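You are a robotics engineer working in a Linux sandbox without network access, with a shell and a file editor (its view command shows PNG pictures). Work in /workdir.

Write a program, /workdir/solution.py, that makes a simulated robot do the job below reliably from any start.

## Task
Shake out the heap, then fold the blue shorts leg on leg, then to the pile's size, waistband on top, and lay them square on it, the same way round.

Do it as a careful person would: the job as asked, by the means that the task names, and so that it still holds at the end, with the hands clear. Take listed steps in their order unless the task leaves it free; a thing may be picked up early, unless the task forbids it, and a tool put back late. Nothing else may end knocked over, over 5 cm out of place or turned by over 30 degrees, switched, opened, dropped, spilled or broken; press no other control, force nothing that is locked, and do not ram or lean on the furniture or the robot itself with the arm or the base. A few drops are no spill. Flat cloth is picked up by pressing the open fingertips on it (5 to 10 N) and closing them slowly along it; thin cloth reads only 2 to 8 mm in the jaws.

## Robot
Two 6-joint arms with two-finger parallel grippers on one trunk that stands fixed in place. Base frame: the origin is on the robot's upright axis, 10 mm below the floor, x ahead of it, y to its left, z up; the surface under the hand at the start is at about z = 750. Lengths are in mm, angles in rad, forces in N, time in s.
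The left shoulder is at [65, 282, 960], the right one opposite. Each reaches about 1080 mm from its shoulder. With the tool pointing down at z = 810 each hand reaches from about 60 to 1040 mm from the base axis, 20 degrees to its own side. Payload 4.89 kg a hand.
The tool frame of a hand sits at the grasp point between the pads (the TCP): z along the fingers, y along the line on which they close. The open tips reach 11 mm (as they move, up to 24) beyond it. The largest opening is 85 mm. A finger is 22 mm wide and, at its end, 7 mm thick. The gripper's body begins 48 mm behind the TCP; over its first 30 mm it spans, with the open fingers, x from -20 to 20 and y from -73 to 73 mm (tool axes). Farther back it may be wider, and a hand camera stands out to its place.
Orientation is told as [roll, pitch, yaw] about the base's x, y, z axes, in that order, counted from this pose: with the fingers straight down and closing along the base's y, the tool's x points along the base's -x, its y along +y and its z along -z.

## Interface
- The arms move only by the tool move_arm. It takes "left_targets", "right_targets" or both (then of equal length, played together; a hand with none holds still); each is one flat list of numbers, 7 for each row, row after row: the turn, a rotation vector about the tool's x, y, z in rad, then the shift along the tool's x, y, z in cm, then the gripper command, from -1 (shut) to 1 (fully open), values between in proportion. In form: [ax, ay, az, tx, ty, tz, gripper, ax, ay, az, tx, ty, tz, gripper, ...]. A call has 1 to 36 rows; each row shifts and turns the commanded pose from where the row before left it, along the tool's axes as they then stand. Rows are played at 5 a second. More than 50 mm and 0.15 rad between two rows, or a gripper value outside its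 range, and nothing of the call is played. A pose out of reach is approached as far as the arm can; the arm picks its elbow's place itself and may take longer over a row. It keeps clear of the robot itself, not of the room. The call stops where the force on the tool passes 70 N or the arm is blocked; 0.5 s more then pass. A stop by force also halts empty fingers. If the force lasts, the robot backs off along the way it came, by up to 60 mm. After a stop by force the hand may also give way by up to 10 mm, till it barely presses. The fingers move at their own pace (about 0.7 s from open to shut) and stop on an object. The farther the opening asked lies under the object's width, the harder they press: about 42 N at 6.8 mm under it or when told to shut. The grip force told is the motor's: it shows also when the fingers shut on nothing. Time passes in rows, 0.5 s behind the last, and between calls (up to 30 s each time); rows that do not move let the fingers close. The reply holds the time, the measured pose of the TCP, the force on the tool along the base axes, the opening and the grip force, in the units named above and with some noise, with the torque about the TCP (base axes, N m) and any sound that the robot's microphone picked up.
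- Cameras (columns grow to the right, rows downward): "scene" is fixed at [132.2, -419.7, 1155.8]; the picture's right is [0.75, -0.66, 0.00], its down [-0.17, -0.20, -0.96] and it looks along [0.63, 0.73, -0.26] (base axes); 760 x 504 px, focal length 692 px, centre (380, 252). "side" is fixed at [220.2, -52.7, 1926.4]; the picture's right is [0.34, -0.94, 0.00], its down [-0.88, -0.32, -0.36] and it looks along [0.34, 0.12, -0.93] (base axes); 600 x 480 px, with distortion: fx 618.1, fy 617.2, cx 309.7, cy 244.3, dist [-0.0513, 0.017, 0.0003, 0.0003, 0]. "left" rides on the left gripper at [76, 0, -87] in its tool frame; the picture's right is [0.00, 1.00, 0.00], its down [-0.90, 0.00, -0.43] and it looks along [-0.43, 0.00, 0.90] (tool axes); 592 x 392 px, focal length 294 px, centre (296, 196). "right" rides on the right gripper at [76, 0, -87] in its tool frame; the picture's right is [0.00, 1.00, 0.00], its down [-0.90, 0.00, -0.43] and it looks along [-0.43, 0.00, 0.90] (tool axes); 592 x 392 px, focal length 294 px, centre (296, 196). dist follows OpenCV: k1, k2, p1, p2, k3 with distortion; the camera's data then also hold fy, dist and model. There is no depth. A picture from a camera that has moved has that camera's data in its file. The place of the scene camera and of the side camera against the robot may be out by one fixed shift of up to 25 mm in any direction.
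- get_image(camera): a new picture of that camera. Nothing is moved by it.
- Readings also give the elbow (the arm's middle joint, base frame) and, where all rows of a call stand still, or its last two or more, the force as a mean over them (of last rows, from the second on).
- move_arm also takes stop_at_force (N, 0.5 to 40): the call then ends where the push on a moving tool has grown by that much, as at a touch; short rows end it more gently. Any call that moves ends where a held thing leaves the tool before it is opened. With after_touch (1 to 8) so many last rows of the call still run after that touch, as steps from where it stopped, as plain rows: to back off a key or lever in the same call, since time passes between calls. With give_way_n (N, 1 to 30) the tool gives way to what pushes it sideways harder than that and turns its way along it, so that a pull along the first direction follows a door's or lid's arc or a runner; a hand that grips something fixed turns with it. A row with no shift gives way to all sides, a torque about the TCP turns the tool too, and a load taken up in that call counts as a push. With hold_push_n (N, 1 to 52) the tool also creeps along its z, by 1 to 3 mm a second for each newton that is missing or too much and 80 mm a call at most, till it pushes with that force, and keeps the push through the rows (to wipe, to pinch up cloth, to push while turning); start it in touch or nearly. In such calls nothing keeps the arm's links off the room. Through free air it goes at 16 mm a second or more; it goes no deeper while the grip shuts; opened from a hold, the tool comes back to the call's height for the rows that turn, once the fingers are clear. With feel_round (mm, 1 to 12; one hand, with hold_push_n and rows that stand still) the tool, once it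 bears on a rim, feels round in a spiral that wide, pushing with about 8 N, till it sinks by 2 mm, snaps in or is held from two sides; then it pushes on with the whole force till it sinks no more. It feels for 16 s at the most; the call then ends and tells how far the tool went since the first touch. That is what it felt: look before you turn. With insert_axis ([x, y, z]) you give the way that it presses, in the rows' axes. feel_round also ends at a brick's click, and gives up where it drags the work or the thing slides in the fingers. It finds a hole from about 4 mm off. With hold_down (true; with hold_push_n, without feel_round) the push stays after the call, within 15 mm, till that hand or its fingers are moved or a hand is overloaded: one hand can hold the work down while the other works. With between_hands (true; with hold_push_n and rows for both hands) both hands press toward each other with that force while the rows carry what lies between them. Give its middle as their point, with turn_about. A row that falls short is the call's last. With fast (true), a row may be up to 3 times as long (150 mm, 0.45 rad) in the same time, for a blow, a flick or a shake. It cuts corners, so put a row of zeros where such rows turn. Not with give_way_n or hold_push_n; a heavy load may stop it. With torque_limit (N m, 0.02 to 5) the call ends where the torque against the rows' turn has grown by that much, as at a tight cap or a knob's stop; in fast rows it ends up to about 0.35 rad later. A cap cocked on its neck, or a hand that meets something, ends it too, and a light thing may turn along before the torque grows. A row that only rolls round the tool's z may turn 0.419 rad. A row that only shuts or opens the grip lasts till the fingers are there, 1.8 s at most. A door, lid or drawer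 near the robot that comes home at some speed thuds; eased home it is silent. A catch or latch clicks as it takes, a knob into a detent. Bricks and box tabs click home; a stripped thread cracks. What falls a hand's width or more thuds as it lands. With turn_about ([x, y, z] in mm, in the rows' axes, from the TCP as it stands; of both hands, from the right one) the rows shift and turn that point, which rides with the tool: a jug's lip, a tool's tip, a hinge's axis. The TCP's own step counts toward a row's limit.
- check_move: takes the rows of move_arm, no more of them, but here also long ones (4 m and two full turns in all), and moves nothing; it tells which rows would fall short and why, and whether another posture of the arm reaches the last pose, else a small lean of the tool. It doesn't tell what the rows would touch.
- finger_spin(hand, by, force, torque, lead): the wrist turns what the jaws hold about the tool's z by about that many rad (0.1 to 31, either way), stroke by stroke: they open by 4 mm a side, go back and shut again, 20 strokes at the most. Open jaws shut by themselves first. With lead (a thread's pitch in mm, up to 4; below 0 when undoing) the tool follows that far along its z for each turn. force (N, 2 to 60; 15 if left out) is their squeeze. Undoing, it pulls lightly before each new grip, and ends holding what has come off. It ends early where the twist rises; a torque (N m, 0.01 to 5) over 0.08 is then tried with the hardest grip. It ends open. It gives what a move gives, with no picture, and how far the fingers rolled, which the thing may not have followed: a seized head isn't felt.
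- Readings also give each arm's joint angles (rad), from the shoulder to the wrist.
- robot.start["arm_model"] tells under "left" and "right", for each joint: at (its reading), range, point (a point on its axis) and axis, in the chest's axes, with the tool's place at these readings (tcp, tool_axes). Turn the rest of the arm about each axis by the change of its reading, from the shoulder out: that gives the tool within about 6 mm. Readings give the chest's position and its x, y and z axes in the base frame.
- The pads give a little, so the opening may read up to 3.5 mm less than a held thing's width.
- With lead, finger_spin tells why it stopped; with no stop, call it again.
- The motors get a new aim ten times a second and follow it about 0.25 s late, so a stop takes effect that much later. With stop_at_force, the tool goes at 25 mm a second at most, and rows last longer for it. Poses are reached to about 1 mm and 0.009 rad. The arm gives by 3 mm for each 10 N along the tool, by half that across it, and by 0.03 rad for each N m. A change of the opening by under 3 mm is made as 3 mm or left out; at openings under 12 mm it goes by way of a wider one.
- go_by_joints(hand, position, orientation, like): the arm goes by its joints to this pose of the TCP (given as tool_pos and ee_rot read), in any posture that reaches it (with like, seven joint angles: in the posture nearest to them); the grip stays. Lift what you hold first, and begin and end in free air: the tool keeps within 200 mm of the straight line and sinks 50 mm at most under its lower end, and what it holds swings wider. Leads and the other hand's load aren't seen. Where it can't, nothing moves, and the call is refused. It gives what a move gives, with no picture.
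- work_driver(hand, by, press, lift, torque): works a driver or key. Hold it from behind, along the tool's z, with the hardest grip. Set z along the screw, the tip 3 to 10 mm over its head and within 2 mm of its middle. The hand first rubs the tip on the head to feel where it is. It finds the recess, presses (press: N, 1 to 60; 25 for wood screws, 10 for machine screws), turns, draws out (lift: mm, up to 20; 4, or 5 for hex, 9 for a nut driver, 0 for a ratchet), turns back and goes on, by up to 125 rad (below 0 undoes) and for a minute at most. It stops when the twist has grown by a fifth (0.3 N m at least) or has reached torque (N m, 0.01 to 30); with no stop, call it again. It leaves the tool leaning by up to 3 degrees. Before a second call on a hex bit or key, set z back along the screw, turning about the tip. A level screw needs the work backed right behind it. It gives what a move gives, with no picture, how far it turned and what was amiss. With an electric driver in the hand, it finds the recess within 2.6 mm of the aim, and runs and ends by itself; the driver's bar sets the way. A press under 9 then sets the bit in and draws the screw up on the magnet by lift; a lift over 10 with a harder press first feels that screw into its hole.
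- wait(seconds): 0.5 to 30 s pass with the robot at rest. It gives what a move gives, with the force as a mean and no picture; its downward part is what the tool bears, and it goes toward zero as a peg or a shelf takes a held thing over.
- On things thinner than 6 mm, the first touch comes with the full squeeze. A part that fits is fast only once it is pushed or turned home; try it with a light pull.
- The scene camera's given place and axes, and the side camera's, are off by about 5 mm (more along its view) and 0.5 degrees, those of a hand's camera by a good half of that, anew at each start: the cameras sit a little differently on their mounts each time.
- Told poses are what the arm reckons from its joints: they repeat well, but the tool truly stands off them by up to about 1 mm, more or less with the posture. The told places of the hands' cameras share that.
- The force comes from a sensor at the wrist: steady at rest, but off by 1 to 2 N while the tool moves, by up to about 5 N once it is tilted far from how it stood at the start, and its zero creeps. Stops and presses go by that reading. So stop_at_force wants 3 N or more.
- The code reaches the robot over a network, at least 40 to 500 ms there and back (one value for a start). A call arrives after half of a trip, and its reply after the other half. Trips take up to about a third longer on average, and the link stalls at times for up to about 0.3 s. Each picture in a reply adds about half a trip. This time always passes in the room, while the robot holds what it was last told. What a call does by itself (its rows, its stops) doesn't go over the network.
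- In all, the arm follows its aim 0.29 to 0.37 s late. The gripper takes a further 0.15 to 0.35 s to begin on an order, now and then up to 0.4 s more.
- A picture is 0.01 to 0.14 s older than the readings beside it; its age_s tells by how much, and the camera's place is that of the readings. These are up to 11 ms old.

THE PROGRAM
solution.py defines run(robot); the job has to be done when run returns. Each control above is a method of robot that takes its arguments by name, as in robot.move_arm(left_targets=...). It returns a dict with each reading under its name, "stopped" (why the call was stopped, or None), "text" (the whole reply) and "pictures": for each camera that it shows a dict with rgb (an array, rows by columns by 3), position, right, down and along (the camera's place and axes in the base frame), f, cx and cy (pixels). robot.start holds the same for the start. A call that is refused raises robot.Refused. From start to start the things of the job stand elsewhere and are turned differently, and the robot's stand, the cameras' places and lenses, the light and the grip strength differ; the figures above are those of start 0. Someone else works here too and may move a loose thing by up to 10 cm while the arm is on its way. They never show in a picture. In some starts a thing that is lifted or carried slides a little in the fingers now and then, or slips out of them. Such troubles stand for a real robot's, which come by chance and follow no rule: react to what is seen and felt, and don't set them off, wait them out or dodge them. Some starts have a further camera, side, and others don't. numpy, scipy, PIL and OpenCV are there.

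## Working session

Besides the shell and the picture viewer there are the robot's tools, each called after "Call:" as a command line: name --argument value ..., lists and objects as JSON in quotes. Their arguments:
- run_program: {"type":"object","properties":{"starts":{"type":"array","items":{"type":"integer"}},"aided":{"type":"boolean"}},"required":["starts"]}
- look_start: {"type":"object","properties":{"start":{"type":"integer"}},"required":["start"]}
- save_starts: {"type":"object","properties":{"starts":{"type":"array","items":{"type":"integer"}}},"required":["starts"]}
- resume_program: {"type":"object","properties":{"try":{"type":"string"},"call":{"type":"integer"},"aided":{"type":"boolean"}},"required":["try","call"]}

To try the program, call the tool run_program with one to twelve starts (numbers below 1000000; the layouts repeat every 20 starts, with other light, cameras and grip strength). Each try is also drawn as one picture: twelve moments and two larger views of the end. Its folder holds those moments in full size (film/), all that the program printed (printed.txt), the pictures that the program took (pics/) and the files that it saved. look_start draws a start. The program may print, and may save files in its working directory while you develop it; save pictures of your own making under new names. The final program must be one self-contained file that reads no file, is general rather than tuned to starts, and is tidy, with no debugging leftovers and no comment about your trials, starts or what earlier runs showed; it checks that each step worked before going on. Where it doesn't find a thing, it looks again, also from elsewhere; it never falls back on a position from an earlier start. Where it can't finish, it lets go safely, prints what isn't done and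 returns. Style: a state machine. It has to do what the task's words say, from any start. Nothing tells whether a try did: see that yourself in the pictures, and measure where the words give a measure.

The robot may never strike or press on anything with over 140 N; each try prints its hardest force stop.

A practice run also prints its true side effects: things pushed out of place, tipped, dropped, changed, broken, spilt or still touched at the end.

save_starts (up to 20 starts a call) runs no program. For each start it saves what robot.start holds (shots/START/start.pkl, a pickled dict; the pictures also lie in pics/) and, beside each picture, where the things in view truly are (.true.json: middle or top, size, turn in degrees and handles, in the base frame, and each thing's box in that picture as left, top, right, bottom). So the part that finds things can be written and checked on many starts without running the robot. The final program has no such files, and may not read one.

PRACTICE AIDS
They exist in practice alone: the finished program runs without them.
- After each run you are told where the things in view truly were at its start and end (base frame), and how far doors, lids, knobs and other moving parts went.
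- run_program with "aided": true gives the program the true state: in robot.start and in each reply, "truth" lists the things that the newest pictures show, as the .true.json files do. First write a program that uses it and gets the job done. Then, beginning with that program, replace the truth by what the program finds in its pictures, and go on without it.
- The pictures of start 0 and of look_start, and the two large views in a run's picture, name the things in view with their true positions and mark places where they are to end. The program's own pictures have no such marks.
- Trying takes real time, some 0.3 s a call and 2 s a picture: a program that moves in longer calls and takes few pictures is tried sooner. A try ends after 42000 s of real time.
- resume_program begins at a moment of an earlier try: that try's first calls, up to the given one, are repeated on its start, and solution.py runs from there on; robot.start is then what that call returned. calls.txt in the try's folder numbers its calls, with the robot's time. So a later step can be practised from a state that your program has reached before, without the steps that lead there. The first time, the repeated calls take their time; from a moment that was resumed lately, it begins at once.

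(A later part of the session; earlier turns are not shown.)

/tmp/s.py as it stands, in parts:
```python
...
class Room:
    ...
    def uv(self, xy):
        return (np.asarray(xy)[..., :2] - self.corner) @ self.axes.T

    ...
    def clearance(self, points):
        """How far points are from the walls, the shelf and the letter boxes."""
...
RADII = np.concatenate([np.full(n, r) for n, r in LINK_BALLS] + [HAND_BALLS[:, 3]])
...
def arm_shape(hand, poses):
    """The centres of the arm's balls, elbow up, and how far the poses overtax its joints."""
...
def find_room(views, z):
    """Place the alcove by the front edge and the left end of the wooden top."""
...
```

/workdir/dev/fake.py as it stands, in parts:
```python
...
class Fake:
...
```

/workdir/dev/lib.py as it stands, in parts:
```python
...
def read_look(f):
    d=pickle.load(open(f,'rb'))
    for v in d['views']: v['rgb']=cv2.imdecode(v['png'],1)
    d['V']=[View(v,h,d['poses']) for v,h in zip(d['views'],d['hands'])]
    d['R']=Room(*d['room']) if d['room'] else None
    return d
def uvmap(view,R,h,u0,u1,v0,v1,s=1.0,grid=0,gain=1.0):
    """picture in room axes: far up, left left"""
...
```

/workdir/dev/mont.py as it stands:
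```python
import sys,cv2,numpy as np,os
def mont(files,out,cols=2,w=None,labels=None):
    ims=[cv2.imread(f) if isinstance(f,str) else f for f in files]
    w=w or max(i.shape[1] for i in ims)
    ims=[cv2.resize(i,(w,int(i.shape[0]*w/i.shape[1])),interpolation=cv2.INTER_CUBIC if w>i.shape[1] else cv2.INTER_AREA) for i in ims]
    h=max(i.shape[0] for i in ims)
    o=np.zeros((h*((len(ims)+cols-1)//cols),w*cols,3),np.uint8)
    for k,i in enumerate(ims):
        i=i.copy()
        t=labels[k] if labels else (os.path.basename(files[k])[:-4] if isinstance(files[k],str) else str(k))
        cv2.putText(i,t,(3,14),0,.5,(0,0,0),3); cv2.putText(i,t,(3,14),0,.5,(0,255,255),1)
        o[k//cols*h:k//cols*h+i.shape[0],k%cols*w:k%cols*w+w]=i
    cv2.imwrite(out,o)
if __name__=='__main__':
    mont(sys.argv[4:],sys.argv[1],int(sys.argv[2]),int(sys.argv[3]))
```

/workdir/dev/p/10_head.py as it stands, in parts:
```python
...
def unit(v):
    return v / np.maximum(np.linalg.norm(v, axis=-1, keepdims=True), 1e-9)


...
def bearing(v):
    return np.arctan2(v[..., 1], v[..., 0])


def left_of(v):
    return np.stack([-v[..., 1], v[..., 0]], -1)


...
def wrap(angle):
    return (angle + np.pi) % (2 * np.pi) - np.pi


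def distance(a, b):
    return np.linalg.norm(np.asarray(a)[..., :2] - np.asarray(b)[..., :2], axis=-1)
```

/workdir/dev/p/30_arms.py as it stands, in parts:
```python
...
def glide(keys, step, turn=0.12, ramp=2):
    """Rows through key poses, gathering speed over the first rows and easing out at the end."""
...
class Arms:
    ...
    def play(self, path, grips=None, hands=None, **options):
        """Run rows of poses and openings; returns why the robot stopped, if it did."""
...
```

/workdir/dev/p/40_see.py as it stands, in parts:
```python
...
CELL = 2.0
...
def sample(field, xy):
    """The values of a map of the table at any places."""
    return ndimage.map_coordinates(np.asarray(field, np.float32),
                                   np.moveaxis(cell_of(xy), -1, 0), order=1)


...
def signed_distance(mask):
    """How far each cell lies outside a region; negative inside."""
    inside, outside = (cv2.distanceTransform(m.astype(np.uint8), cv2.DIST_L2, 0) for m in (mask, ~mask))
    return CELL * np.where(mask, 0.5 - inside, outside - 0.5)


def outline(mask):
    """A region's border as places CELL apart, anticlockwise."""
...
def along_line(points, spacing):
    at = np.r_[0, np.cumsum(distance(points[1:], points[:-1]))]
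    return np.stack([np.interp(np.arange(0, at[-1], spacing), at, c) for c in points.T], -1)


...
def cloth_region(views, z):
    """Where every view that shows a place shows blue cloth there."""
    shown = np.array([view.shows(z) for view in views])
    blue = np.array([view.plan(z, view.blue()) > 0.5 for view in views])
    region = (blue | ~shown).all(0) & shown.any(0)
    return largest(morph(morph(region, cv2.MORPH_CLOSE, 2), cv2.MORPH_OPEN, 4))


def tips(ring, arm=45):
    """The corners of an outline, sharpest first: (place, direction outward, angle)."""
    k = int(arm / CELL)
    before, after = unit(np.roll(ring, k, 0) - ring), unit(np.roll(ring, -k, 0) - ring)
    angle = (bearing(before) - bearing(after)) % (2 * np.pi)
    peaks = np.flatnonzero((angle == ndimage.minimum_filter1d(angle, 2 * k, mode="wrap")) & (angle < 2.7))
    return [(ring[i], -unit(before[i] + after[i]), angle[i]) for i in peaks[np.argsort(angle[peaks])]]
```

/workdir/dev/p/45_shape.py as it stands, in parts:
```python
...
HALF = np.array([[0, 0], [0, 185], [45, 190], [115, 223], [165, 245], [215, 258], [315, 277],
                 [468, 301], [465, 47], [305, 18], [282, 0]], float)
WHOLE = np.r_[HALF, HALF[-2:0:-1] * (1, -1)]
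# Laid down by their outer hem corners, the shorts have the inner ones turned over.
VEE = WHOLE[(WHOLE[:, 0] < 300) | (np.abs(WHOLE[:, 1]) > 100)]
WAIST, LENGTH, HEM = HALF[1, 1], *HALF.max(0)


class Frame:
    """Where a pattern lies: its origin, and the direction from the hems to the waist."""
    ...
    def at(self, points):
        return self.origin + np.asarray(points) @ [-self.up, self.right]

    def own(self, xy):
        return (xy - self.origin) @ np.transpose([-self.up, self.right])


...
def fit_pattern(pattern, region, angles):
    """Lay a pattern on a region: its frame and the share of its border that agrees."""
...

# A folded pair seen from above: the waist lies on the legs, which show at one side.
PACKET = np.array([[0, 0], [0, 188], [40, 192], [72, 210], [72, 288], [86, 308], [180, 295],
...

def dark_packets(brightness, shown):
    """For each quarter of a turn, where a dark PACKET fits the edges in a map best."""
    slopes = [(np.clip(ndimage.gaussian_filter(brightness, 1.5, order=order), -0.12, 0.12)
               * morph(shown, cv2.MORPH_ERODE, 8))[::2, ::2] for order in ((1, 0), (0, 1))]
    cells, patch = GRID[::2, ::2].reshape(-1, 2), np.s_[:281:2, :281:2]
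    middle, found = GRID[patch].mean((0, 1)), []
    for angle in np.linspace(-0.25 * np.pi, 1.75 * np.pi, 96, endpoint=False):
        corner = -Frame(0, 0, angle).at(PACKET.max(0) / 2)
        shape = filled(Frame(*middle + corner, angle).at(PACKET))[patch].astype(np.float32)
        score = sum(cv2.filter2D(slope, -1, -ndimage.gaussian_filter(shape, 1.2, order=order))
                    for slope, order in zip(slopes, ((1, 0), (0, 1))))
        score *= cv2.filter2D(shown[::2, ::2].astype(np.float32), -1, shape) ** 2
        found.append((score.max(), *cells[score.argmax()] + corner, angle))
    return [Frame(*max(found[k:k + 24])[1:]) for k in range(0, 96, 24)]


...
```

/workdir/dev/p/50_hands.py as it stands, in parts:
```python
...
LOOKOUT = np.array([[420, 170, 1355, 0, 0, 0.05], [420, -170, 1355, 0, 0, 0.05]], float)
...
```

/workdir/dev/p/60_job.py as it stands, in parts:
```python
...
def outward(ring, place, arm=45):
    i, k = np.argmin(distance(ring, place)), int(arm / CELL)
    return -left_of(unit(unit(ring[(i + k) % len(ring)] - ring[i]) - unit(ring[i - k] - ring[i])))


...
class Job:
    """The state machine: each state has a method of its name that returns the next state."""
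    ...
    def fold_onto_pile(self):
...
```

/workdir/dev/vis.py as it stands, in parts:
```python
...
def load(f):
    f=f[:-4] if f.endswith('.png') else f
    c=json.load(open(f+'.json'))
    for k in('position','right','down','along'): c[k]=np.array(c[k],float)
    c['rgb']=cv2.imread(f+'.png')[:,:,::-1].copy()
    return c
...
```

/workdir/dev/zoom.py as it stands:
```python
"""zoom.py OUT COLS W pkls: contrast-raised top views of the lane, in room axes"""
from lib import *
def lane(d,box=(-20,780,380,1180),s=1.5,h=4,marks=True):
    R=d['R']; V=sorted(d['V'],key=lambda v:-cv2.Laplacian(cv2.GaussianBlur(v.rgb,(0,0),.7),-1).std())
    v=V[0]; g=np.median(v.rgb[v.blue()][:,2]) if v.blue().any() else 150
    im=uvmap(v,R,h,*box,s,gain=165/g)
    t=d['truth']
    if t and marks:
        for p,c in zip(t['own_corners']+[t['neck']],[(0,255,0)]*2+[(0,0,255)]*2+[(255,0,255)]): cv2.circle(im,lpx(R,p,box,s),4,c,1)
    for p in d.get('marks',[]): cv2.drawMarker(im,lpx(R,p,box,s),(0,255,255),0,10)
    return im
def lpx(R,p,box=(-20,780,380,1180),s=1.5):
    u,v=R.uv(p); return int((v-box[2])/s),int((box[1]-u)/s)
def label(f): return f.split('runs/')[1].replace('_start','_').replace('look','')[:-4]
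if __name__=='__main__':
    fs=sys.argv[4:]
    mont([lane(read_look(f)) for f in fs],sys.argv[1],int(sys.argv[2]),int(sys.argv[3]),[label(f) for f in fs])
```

View /workdir/v/a.png

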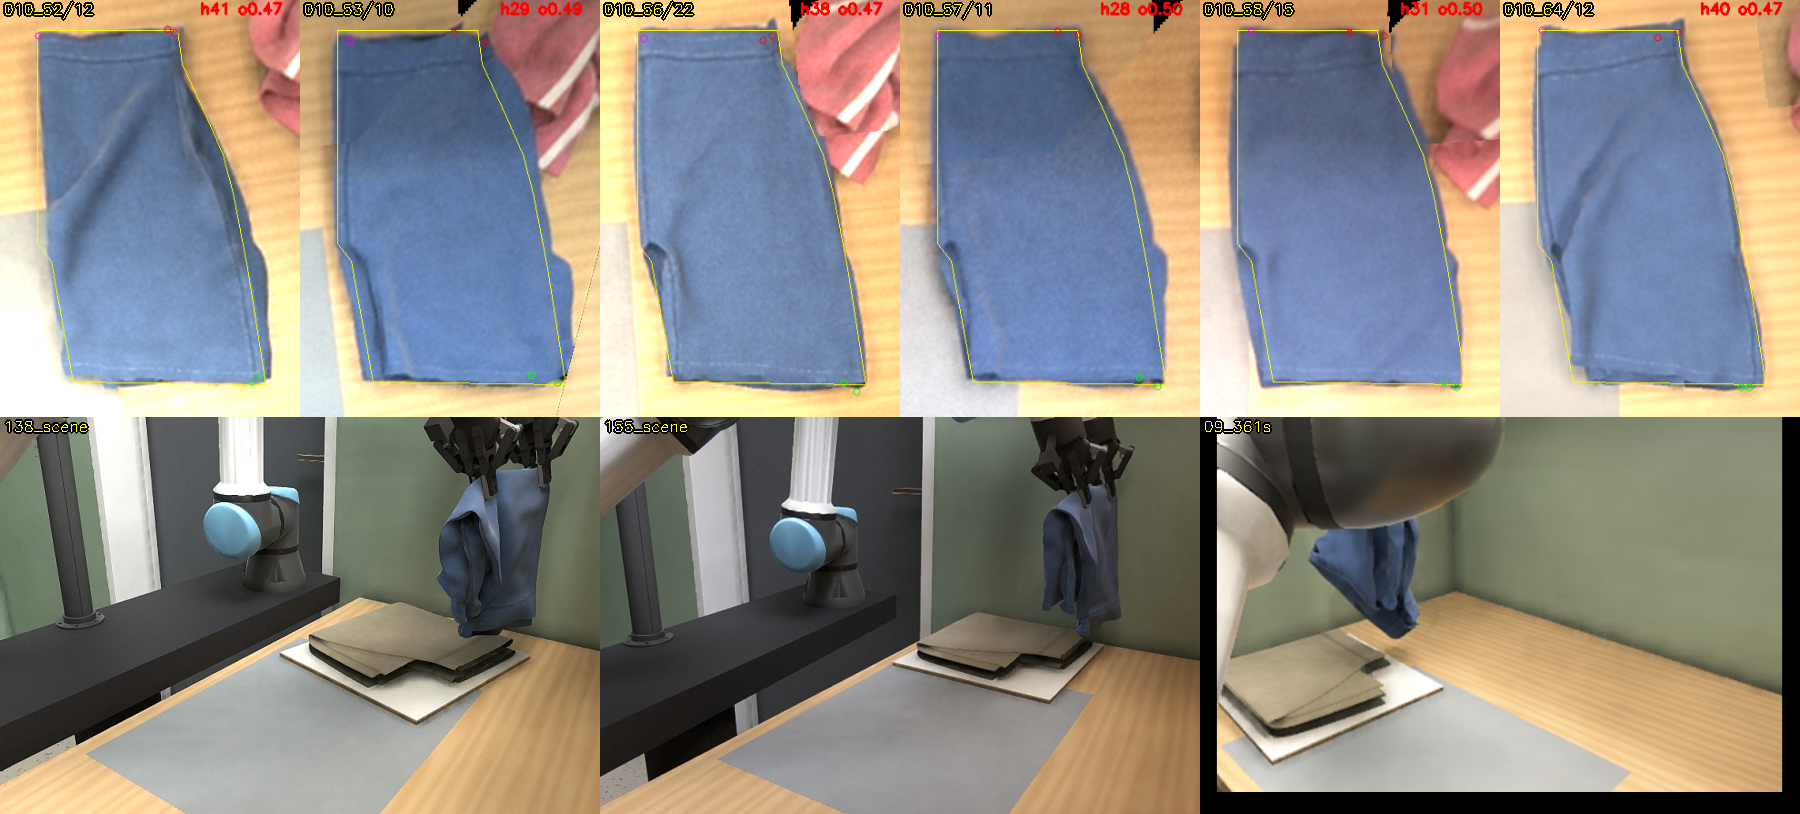

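```bash
cd /workdir/dev; cat > t11.py <<'E'
from lib import *
def things(l):
    o={}
    for f in glob.glob(f'/workdir/shots/{l}/pics/*.true.json'):
        for t in json.load(open(f))['things']:
            if 'centre' in t: o[t['name']+('H' if t['centre'][2]>1300 else '')]=t
    return o
for d in sorted(glob.glob('../runs/009*')+glob.glob('../runs/010*'),key=lambda d:int(d.split('start')[1])%20):
    s=int(d.split('start')[1]); L=read_look(d+'/look02.pkl'); z=L['R'].z; T=things(s%20); out=[]
    for V in (L['V'],L['V'][:1]):
        R=find_room(V,z); out+=[R.corner.round(),round(R.yaw,3)]
    R=find_room(L['V'],z)
    print(s%20,s,*out,*[(k[-7:],R.uv(np.array(T[k]['centre'])).round().tolist(),T[k].get('yaw') if k[-1]=='H' else '') for k in ('letter box door of flat 7','work boardH') if k in T])
E
python t11.py; cat > t7.py <<'E'
from lib import *
ims=[]
for s in (54,55,59,62):
    d=read_look(f'../runs/010_start{s}/look02.pkl'); ims.append(uvmap(d['V'][0],d['R'],0,-100,850,-150,700,2,100))
mont(ims,'../v/a.png',4,425)
E
python t7.py
```

```text
0 40 [201. 642.] 0.08 [199. 643.] 0.084 (' boardH', [627.0, 454.0], -86.0)
0 60 [206. 646.] 0.072 [200. 647.] 0.084 (' boardH', [626.0, 453.0], -86.0)
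1 41 [300. 468.] -0.072 [311. 476.] -0.084
1 61 [307. 475.] -0.072 [310. 483.] -0.08
2 42 [198. 649.] 0.1 [200. 649.] 0.1 (' boardH', [618.0, 467.0], -85.0)
2 62 [202. 655.] 0.084 [200. 655.] 0.084 (' boardH', [622.0, 463.0], -85.0)
3 43 [295. 603.] -0.076 [299. 604.] -0.08 (' flat 7', [324.0, 1183.0], '')
4 44 [287. 622.] -0.068 [283. 622.] -0.068 (' flat 7', [313.0, 1185.0], '') (' boardH', [626.0, 468.0], -95.0)
4 64 [301. 619.] -0.084 [285. 626.] -0.068 (' flat 7', [318.0, 1178.0], '') (' boardH', [620.0, 457.0], -95.0)
5 45 [207. 652.] 0.06 [207. 652.] 0.06
6 46 [234. 631.] -0.012 [238. 636.] -0.016 (' flat 7', [315.0, 1179.0], '')
7 47 [323. 543.] -0.092 [326. 538.] -0.108
8 48 [213. 575.] 0.072 [208. 577.] 0.088
9 49 [344. 548.] -0.116 [330. 546.] -0.092
10 50 [251. 627.] -0.036 [251. 626.] -0.04 (' flat 7', [307.0, 1177.0], '') (' boardH', [624.0, 463.0], -93.0)
11 51 [213. 605.] 0.096 [215. 604.] 0.1 (' flat 7', [321.0, 1179.0], '')
12 52 [202. 645.] 0.092 [201. 651.] 0.092 (' flat 7', [317.0, 1182.0], '')
13 53 [216. 586.] 0.0 [218. 582.] 0.0
14 54 [206. 666.] 0.036 [208. 668.] 0.036 (' flat 7', [328.0, 1185.0], '') (' boardH', [621.0, 460.0], -87.0)
15 55 [214. 585.] 0.004 [214. 588.] 0.0 (' flat 7', [317.0, 1180.0], '')
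16 56 [228. 619.] -0.004 [222. 618.] 0.0 (' flat 7', [314.0, 1180.0], '')
17 57 [312. 598.] -0.092 [310. 601.] -0.088 (' flat 7', [316.0, 1177.0], '')
18 58 [274. 587.] -0.06 [276. 584.] -0.064 (' flat 7', [312.0, 1174.0], '')
19 59 [253. 637.] -0.036 [232. 638.] -0.016 (' flat 7', [317.0, 1173.0], '')
```

View /workdir/v/a.png

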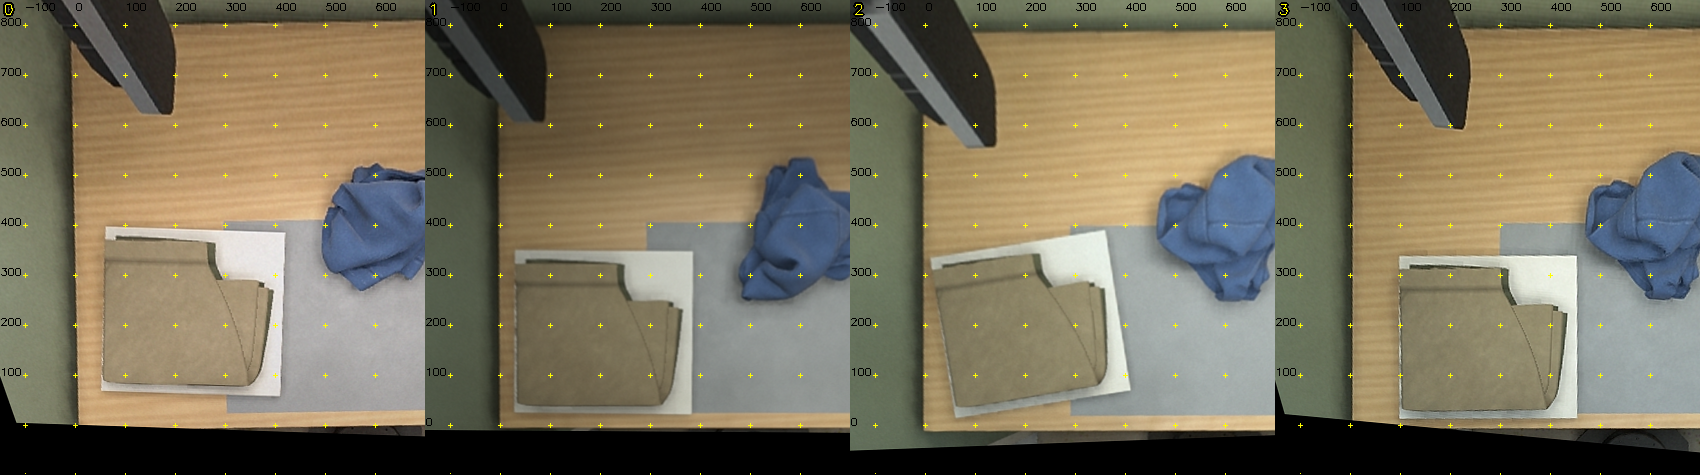

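```bash
cd /workdir/dev; cat > t7.py <<'E'
from lib import *
import fake
def log(*a): pass
for s,k in ((54,11),(60,19),(52,12),(57,11),(59,19),(53,10),(56,22),(58,15),(64,12)):
    d=read_look(f'../runs/010_start{s}/look{k}.pkl'); f=fake.Fake(0); f.get_image=lambda **k:0; J=Job(f); A=J.arms; R=J.room=A.room=d['R']; A.views=lambda h:d['V']; J.pile_height=42; J.frame=Frame(0,0,R.yaw)
    A.play(glide([A.pose,LOOKOUT],40)); P=[]; pl=A.play
    A.play=lambda p,*a,**k:(P.append(p),pl(p,*a,**k))[1]
    J.fold_onto_pile(); p=P[3]
    b,_=arm_shape('left',p[:,0]); c=R.clearance(b)-RADII; i,j=np.unravel_index(c.argmin(),c.shape)
    print(s,len(p),i,j,c.min().round(),p[-1,0],'wrist1',R.uv(b[-1,15]).round(),(b[-1,15,2]-R.z).round(),'elbow',R.uv(b[-1,8]).round(),(b[-1,8,2]-R.z).round())
E
python t7.py; grep -l "leant" ../runs/*/log.txt; python mont.py ../v/a.png 2 700 ../runs/010_start54/film.png $(ls ../runs/010_start53/pics/*scene.png | tail -2 | head -1); for i in 0 2 3 5 9 12 14; do ls ../shots/$i/pics/*side.png 2>/dev/null; done | wc -l
```

```text
../runs/010_start54/log.txt
7Traceback (most recent call last):
  File "/workdir/dev/t7.py", line 8, in <module>
    J.fold_onto_pile(); p=P[3]
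    ~~~~~~~~~~~~~~~~^^
  File "/workdir/dev/p/60_job.py", line 276, in fold_onto_pile
    log('FIT', share)
    ^^^
NameError: name 'log' is not defined
```

```bash
cd /workdir/dev; echo "def log(*a): pass" >> lib.py; python t7.py; python mont.py ../v/a.png 4 450 $(ls ../shots/{2,5,12,14}/pics/*side.png)
```

```text
54 27 9 21 28.0 [ 588.23  562.77 1071.     -1.56    0.11    0.17] wrist1 [197.  72.] 566.0 elbow [-145.  252.] 636.0
60 29 27 15 28.0 [ 558.17  557.25 1053.8    -1.37    0.1     0.21] wrist1 [186.  74.] 566.0 elbow [-165.  228.] 653.0
52 28 8 15 28.0 [ 557.92  602.98 1058.4    -1.21    0.13    0.39] wrist1 [202.  78.] 550.0 elbow [-149.  224.] 648.0
57 28 26 24 27.0 [ 655.94  493.79 1058.9    -1.68    0.18    0.46] wrist1 [168.  78.] 526.0 elbow [-185.  203.] 645.0
59 29 27 24 27.0 [ 574.65  560.7  1063.2    -1.43    0.16    0.49] wrist1 [166.  91.] 528.0 elbow [-180.  235.] 644.0
53 29 27 15 27.0 [ 619.14  421.88 1070.3    -1.76    0.18    0.15] wrist1 [220.  76.] 558.0 elbow [-150.  179.] 637.0
56 29 27 15 27.0 [ 607.25  499.94 1068.4    -1.5     0.24    0.23] wrist1 [188.  75.] 545.0 elbow [-167.  213.] 639.0
58 29 27 15 27.0 [ 621.08  452.13 1068.9    -1.55    0.29    0.28] wrist1 [157.  75.] 533.0 elbow [-203.  191.] 638.0
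64 27 25 15 28.0 [ 641.14  480.34 1063.2    -1.71    0.09    0.27] wrist1 [183.  73.] 558.0 elbow [-173.  215.] 641.0
```

View /workdir/v/a.png

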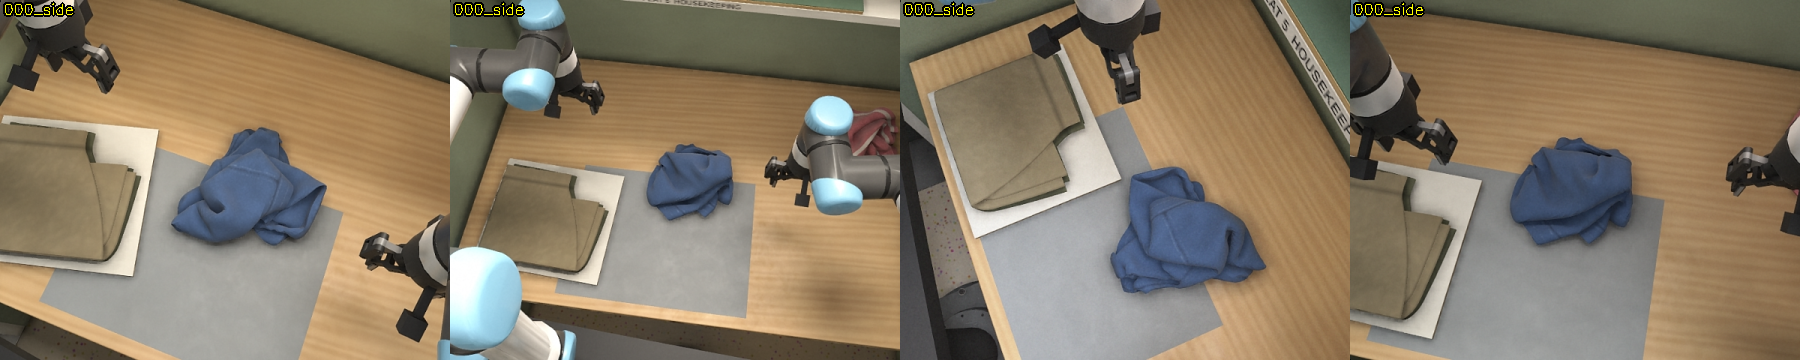

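```bash
cd /workdir/dev; cat > grips.py <<'E'
"""which corners each stretch held (truth): H hem, W waist + distance"""
import sys,re,json,numpy as np
for f in sys.argv[1:]:
    L=open(f).read().split('\n'); print('\n'+f.split('start')[1][:-8],end=' '); st=''
    for k,l in enumerate(L):
        if l.startswith('STATE'):
            st=l.split()[1]
            if st=='SPREAD_BY_HEMS': print('->',end='')
        if l.startswith('FIT flat'): print('[%s/%s]'%(l.split()[2][1:],l.split()[4][1:]),end=' ')
        if 'stop_at' in l and st=='TAKE_TAIL' and L[k+1].strip().startswith('T'):
            T=np.array(json.loads(L[k+1][L[k+1].index('['):L[k+1].rindex(']')+1]))[:4]; s=''
            for p in re.findall(r'\| . (\[.*?\])',l):
                d=np.linalg.norm(T-json.loads(p),axis=1); s+='HHWW'[d.argmin()]+str(int(d.min()/10))+'+'*int((d<60).sum()>1)
            print(s+':'+L[k+2][5:8],end=' ')
E
python grips.py ../runs/010_start*/log.txt; echo; grep -v "^  " ../runs/010_start53/log.txt | sed -n '34,54p' | cut -c1-28 | tr '\n' ';'; grep -v "^  " ../runs/010_start61/log.txt | sed -n '20,48p' | cut -c1-150; grep -B6 -A3 slipped ../runs/010_start55/log.txt | cut -c1-200
```

```text
52 [.18/.23] H12H11:444 H10H0:563 H62H0:630 ->W2H0:617 ->[.35/.35] H15H2:621 ->[.50/.69] [.80/.60] 
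53 [.19/.23] H5W13:530 H6H3:528 H2H3:580 H2H2:593 ->[.50/.66] [.77/.65] 
54 [.14/.17] H6W1:468 H6H3:515 W3H2:544 W3H1:491 H14H1:561 ->[.46/.65] [.90/.66] 
55 [.18/.21] H5W13:435 H5H3:530 [.29/.30] [.30/.30] [.29/.30] [.30/.30] [.29/.30] [.29/.30] [.29/.30] [.29/.30] [.30/.30] [.29/.30] [.29/.30] [.29/.30] 
56 [.19/.23] H8W13:567 H8W2:506 H1W2:567 H1H2:540 H0H2:546 H0H1:638 ->[.51/.70] [.58/.46] [.54/.40] [.60/.42] [.63/.42] [.43/.37] H1W2:614 H1H1:632 ->[.45/.70] [.47/.37] [.64/.49] [.75/.57] 
57 [.15/.17] H11W1:465 H11H7:530 H13H8:513 H13H1:578 ->[.50/.55] [.70/.55] [.74/.63] 
58 [.18/.20] H5W10:450 H6W2:587 H4W2:503 H4H8:539 H11H7:535 H11H1:572 ->[.43/.47] [.66/.51] [.66/.54] [.66/.62] [.71/.65] 
59 [.18/.23] H5W13:586 H5H5:582 H2H4:623 ->[.44/.52] [.70/.57] [.78/.63] [.47/.27] H4W16:487 H4H3:587 H10H3:553 H10H0:572 ->[.46/.56] [.85/.57] 
60 [.19/.20] W10H13:389 W10H2:579 H9H2:523 H9W1:516 H2W1:542 H3H3:515 H3H4:544 ->[.33/.36] H1W2:545 H1H3:540 H13H3:530 H12H1:550 H1H1:632 ->[.63/.72] [.79/.55] 
61 [.14/.17] W8H22:301 
62 [.18/.23] W13H2:552 H2H2:650 ->[.37/.39] W3H10:510 H1H10:510 H1W3:588 ->[.32/.32] H5H3:559 H3H3:535 H3H10:553 H2H10:587 ->[.45/.55] [.71/.46] 
64 [.16/.17] W11W1:373 W12H3:607 ->[.28/.28] H1H1:537 H1H2:620 ->[.63/.68] [.68/.53] [.84/.60] 
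#27 t78.0 w852 n14 {'fast': ;#28 t80.6 w879 n8 {'fast': T;#29 t82.8 w904 n6   | l [356;#30 t88.0 w967 n20   | l [82;STATE TAKE_TAIL;#31 t90.0 w995 n5 {'fast': T;LOOK 4 call 32;TAIL [313.6  764.79] 446.509;#33 t93.5 w1044 n9 {'fast': ;#34 t95.8 w1069 n6   | r [54;#35 t100.6 w1135 n6 {'hold_p;#36 t104.5 w1187 n14 {'fast';#37 t108.1 w1228 n17 {'stop_;SPAN 528.7493537747201;#38 t110.1 w1254 n1   | l [4;#39 t111.5 w1271 n2   | l [4;STATE TRAIL_OUT;#40 t116.6 w1319 n14 {'fast';#41 t119.4 w1340 n8 {'fast':;#42 t122.5 w1363 n6   | r [3;#43 t127.4 w1403 n19   | r [;#17 t46.8 w378 n19   | l [345, 252, 1206] F[-0.1, 0.1, -0.5] o85.3 | r [845, -486, 978] F[-0.3, 0.2, -1.3] o3.5
STATE TAKE_TAIL
#18 t48.7 w415 n4 {'fast': True}  | l [420, 170, 1378] F[-0.5, -0.2, -0.6] o85.3
LOOK 3 call 19
TAIL [508.87 757.13] 197.1732566421358
TROUBLE the arms have no room for the move @ ['take_tail', 'plan']
STATE RECOVER
STATE TRAIL_OUT
#20 t54.0 w512 n16 {'fast': True}  | l [345, 251, 1205] F[-0.1, -0.3, -0.5] o85.3 | r [512, -222, 1484] F[-0.7, 0.1, -3.0] o3.5
#21 t56.9 w547 n8 {'fast': True}  | r [513, -222, 1484] F[-0.6, -0.1, -2.4] o3.5
#22 t59.2 w571 n6   | l [343, 253, 1205] F[-0.1, 0.1, -0.8] o85.3 | r [408, -124, 1464] F[-0.2, -0.2, -2.1] o3.5
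#23 t64.2 w627 n19   | l [344, 252, 1205] F[-0.3, 0.0, -0.4] o85.3 | r [845, -486, 978] F[0.0, -0.1, -1.1] o3.5
STATE TAKE_TAIL
#24 t66.1 w652 n4 {'fast': True}  | l [420, 170, 1379] F[-0.5, -0.6, -0.6] o85.3
LOOK 4 call 25
TAIL [505.32 748.67] 206.1646742939174
#26 t70.5 w718 n12 {'fast': True}  | l [755, -316, 853] F[-0.3, -0.7, 0.6] o60.5 | r [843, -487, 976] F[-0.2, 0.5, -1.3] o3.5
#27 t72.8 w752 n6   | l [756, -316, 764] F[-0.7, -0.7, 1.0] o60.5
#28 t77.7 w835 n6 {'hold_push_n': 8.0}  | l [759, -325, 763] F[0.9, 0.0, 11.8] o10.8
#29 t81.6 w896 n14 {'fast': True}  | l [521, -167, 1310] F[-0.9, -0.2, -1.8] o8.1 | r [495, -364, 1314] F[0.2, 0.2, -1.0] o3.5
#30 t85.5 w953 n32 {'stop_at_force': 3.5} STOP stopped in row 9 (left hand): the force on the tool changed by as much | l [527, -110, 1310] F[-0.5, -2
SPAN 301.0232200470186
#31 t87.3 w978 n1   | r [489, -422, 1315] F[-0.5, 0.1, 0.8] o59.7
#32 t88.8 w998 n2   | l [526, -111, 1310] F[-0.4, -0.5, -3.0] o8.1 | r [489, -422, 1315] F[0.0, 0.4, 0.4] o59.7
STATE TRAIL_OUT
TROUBLE the arms have no room for the move @ ['trail_out', 'plan']
STATE RECOVER
STATE TRAIL_OUT
TROUBLE the arms have no room for the move @ ['trail_out', 'plan']
#38 t103.8 w1322 n1  STOP stopped in row 1 (right hand): the held thing left the tool; the comma | l [462, 116, 1316] F[0.4, 0.4, -0.2] o59.9
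      T [[447, -373, 737], [564, -820, 747], [335, -590, 739], [532, -369, 747], [501, -519, 733]] 0.38 803.0
#39 t105.0 w1329 n2   | l [463, 116, 1316] F[0.2, 0.2, -0.5] o59.9
      T [[447, -373, 737], [564, -819, 747], [335, -590, 739], [532, -369, 747], [501, -519, 733]] 0.38 803.0
STATE TRAIL_OUT
#40 t109.1 w1332 n15 {'fast': True}  | l [330, 260, 1203] F[0.0, -0.6, -0.1] o59.9 | r [464, -92, 1480] F[-0.8, -0.4, 0.1] o0.0
TROUBLE the cloth slipped out of the fingers @ ['trail_out', 'carry', 'check_hold']
STATE RECOVER
#41 t110.9 w1333 n1   | r [464, -92, 1480] F[-0.6, -0.8, 0.3] o60.7
#42 t112.1 w1334 n2   | l [330, 260, 1203] F[0.0, -0.4, -0.2] o59.9 | r [464, -92, 1480] F[-0.9, -1.0, 0.0] o60.7
```

```bash
cd /workdir/dev; r=../runs/010_start; python zoom.py ../v/a.png 6 310 ${r}52/look07.pkl ${r}60/look10.pkl ${r}62/look0[59].pkl ${r}64/look05.pkl ${r}56/look17.pkl ${r}59/look{06,16}.pkl ${r}62/look14.pkl ${r}64/look08.pkl ${r}52/look09.pkl ${r}60/look16.pkl
```

```text
(no output)
```

View /workdir/v/a.png

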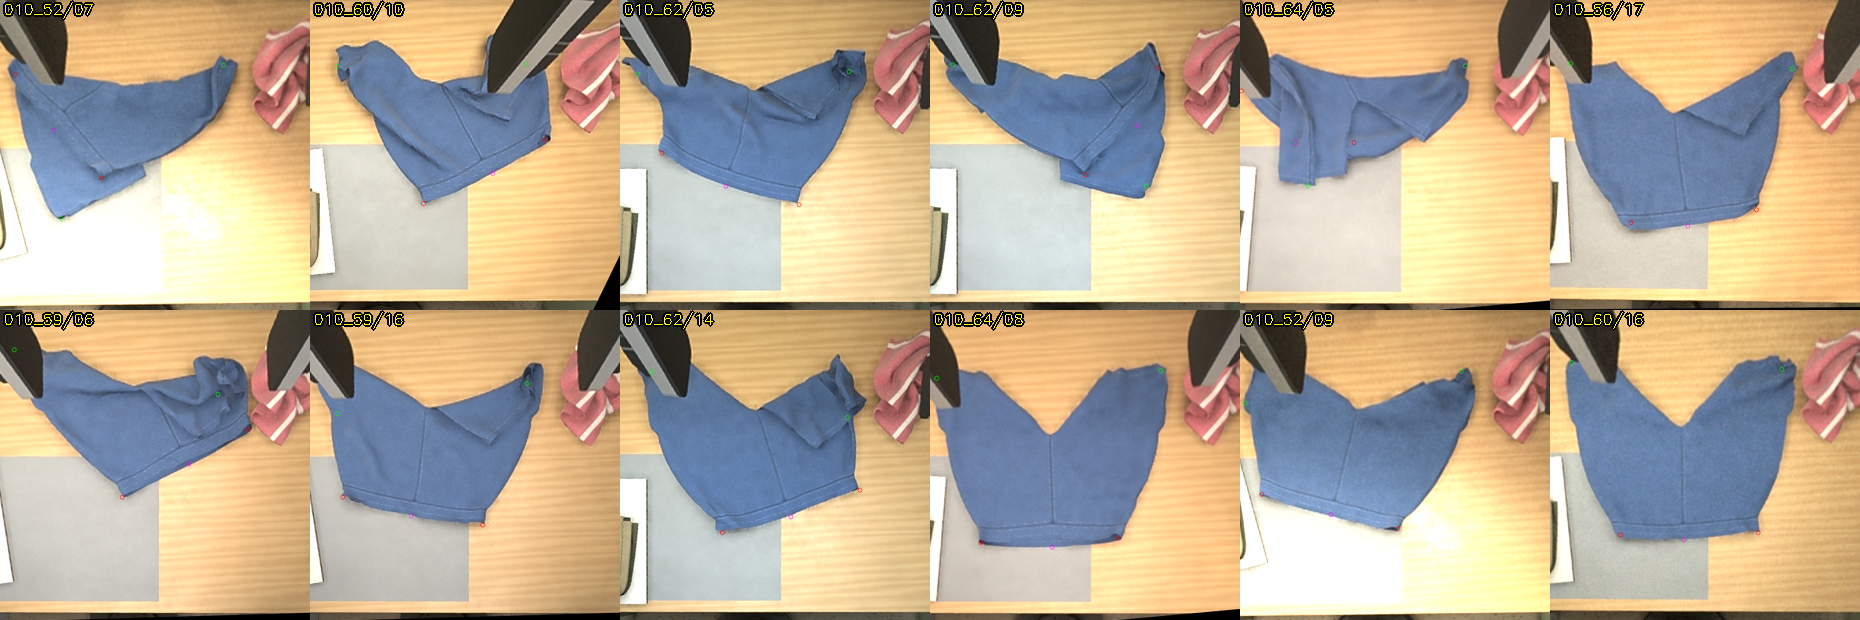

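```bash
cd /workdir/dev; python - <<'E'
s=open('p/40_see.py').read()
s=s[:s.index('def tips(')]+'''def bends(ring, arm=45):
    """For each point of an outline, its inner angle and the direction outward."""
    k = int(arm / CELL)
    before, after = unit(np.roll(ring, k, 0) - ring), unit(np.roll(ring, -k, 0) - ring)
    return (bearing(before) - bearing(after)) % (2 * np.pi), left_of(unit(before - after))


'''
open('p/40_see.py','w').write(s)
s=open('p/45_shape.py').read()
a=s.index('# Laid down by their outer'); b=s.index('WAIST, LENGTH')
s=s[:a]+s[b:]
a=s.index('# A folded pair seen'); b=s.index('def dark_packets')
pk=s[a:b].rstrip()+'\n'
s=s[:a]+'''def find_waistband(ring, region):
    """The left and right end of a straight edge with the seat of the shorts behind it, or None."""
    angle, _ = bends(ring, 35)
    corners = np.flatnonzero((angle == ndimage.minimum_filter1d(angle, 25, mode="wrap")) & (angle < 2.65))
    seat = np.stack(np.mgrid[30:190:10, -140:141:10], -1)
    best = None, np.inf
    for i, j in itertools.permutations(corners, 2):
        right, left = ring[i], ring[j]
        length = distance(left, right)
        if not 2 * WAIST - 85 < length < 2 * WAIST + 25:
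            continue
        frame = Frame(*(left + right) / 2, bearing(right - left) + np.pi / 2)
        bow = np.abs(frame.own(np.roll(ring, -i, 0)[:(j - i) % len(ring)])[:, 0]).max()
        crotch = 30 + np.argmin(sample(region, frame.at(np.c_[30:500, np.zeros(470)])))
        if bow < 32 and sample(region, frame.at(seat)).mean() > 0.96 and 200 < crotch < 400:
            best = min(best, ((left, right), angle[i] + angle[j] - length / 100), key=lambda pair: pair[1])
    return best[0]


'''+s[b:]
s=s.replace("WAIST, LENGTH, HEM = HALF[1, 1], *HALF.max(0)\n","WAIST, LENGTH, HEM = HALF[1, 1], *HALF.max(0)\n"+pk)
open('p/45_shape.py','w').write(s)
E
cat > t9.py <<'E'
from lib import *
A=cv2.contourArea(WHOLE.astype(np.float32)); border=along_line(np.r_[WHOLE,WHOLE[:1]],10)
for f in sorted(glob.glob('../runs/009_start*/look*.pkl')+glob.glob('../runs/010_start*/look*.pkl')):
    d=pickle.load(open(f,'rb'))
    if len(d['views'])<2 or not d['room'] or d['truth']['lies_open']<.35: continue
    d=read_look(f); R=d['R']; m=cloth_region(d['V'],R.z+3)
    if m.sum()<1000: continue
    ring=outline(m); W=find_waistband(ring,m); T=np.array(d['truth']['own_corners'])[2:]
    if W is None and (distance(*T)<300): continue
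    s=f[17:19]+'/'+f[-6:-4]+' '+('none' if W is None else '%d %d,%d'%(distance(*W),*[distance(T,w).min() for w in W]))
    F,sh=fit_pattern(WHOLE,m,[R.yaw])
    if sh>.4 and abs(wrap(F.angle-R.yaw))<.3 and W is not None and distance(F.origin,sum(W)/2)<60:
        g=sample(signed_distance(m),F.at(border)); s+=' FLAT %.2f a%.2f o%.2f g%d,%d'%(sh,m.sum()*4/A,d['truth']['lies_open'],g.min(),g.max())
    print(s,end=' | ')
E
python t9.py
```

```text
40/03 none | 41/05 326 10,7 | 41/06 361 6,6 FLAT 0.82 a0.97 o0.90 g-10,50 | 41/07 365 6,5 | 41/08 368 8,7 FLAT 0.75 a0.94 o0.89 g-8,53 | 43/05 none | 43/06 337 28,16 | 43/07 324 7,35 | 43/08 299 155,192 | 44/10 none | 45/03 none | 45/08 none | 46/07 none | 46/09 326 4,329 | 47/08 360 11,6 | 47/09 365 11,4 FLAT 0.80 a0.94 o0.91 g-3,28 | 48/10 362 7,6 | 49/03 none | 49/05 371 7,7 | 49/06 357 10,3 FLAT 0.60 a0.89 o0.86 g-2,64 | 49/07 368 9,7 | 49/08 349 15,10 FLAT 0.77 a0.93 o0.90 g-1,32 | 50/07 none | 50/08 335 11,26 | 50/09 337 13,11 FLAT 0.77 a0.94 o0.89 g-3,52 | 52/07 none | 52/09 354 10,4 | 52/10 359 1,6 FLAT 0.80 a0.93 o0.90 g-6,62 | 52/11 372 7,6 FLAT 0.78 a0.94 o0.91 g-5,55 | 53/07 365 8,9 | 53/08 357 8,5 FLAT 0.77 a0.94 o0.90 g-3,31 | 53/09 354 105,456 | 53/10 357 102,450 | 54/08 365 11,11 | 54/09 359 13,9 FLAT 0.90 a0.98 o0.92 g-6,29 | 54/10 369 12,10 FLAT 0.87 a0.98 o0.92 g-9,42 | 56/09 335 7,8 | 56/10 342 1,2 FLAT 0.58 a0.83 o0.79 g-5,95 | 56/11 352 8,14 FLAT 0.54 a0.82 o0.78 g-11,93 | 56/12 323 9,32 FLAT 0.60 a0.84 o0.80 g-9,93 | 56/13 323 9,43 FLAT 0.63 a0.85 o0.82 g-10,84 | 56/14 325 10,42 FLAT 0.43 a0.79 o0.77 g-13,108 | 56/17 344 13,19 | 56/18 none | 56/19 334 10,13 FLAT 0.64 a0.92 o0.88 g-8,30 | 56/20 356 9,7 FLAT 0.75 a0.93 o0.90 g-4,23 | 56/21 364 12,9 FLAT 0.70 a0.93 o0.90 g-14,41 | 57/07 351 7,16 | 57/08 360 13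,9 FLAT 0.70 a0.93 o0.89 g-12,60 | 57/09 353 3,7 FLAT 0.74 a0.93 o0.90 g-7,43 | 57/10 none | 58/09 348 6,8 | 58/10 350 14,12 FLAT 0.66 a0.92 o0.90 g-13,55 | 58/11 349 15,5 FLAT 0.66 a0.90 o0.88 g-6,54 | 58/12 354 17,10 FLAT 0.66 a0.91 o0.89 g-5,43 | 58/13 354 19,14 FLAT 0.71 a0.92 o0.91 g-5,34 | 58/14 353 21,5 FLAT 0.83 a0.95 o0.93 g-9,32 | 59/06 365 5,9 | 59/07 365 4,3 FLAT 0.70 a0.92 o0.88 g-11,63 | 59/08 353 7,2 FLAT 0.78 a0.95 o0.90 g-10,33 | 59/09 362 8,7 FLAT 0.80 a0.97 o0.92 g-22,46 | 59/16 355 11,11 | 59/17 359 9,1 FLAT 0.85 a0.97 o0.91 g-6,26 | 59/18 370 7,3 FLAT 0.93 a0.98 o0.94 g-4,19 | 60/10 351 5,8 | 60/16 349 12,2 | 60/17 338 16,14 FLAT 0.79 a0.94 o0.90 g-4,34 | 60/18 366 1,4 FLAT 0.87 a0.96 o0.92 g-3,22 | 62/05 364 15,2 | 62/09 none | 62/14 361 13,8 | 62/15 356 8,14 FLAT 0.71 a0.94 o0.89 g-11,48 | 62/16 353 5,10 FLAT 0.64 a0.92 o0.88 g-16,47 | 64/05 320 183,155 | 64/08 352 2,5 | 64/09 348 14,5 FLAT 0.68 a0.90 o0.85 g-3,65 | 64/10 352 6,8 FLAT 0.84 a0.95 o0.90 g-8,24 | 64/11 364 8,8 FLAT 0.83 a0.96 o0.91 g-8,39 | 
```

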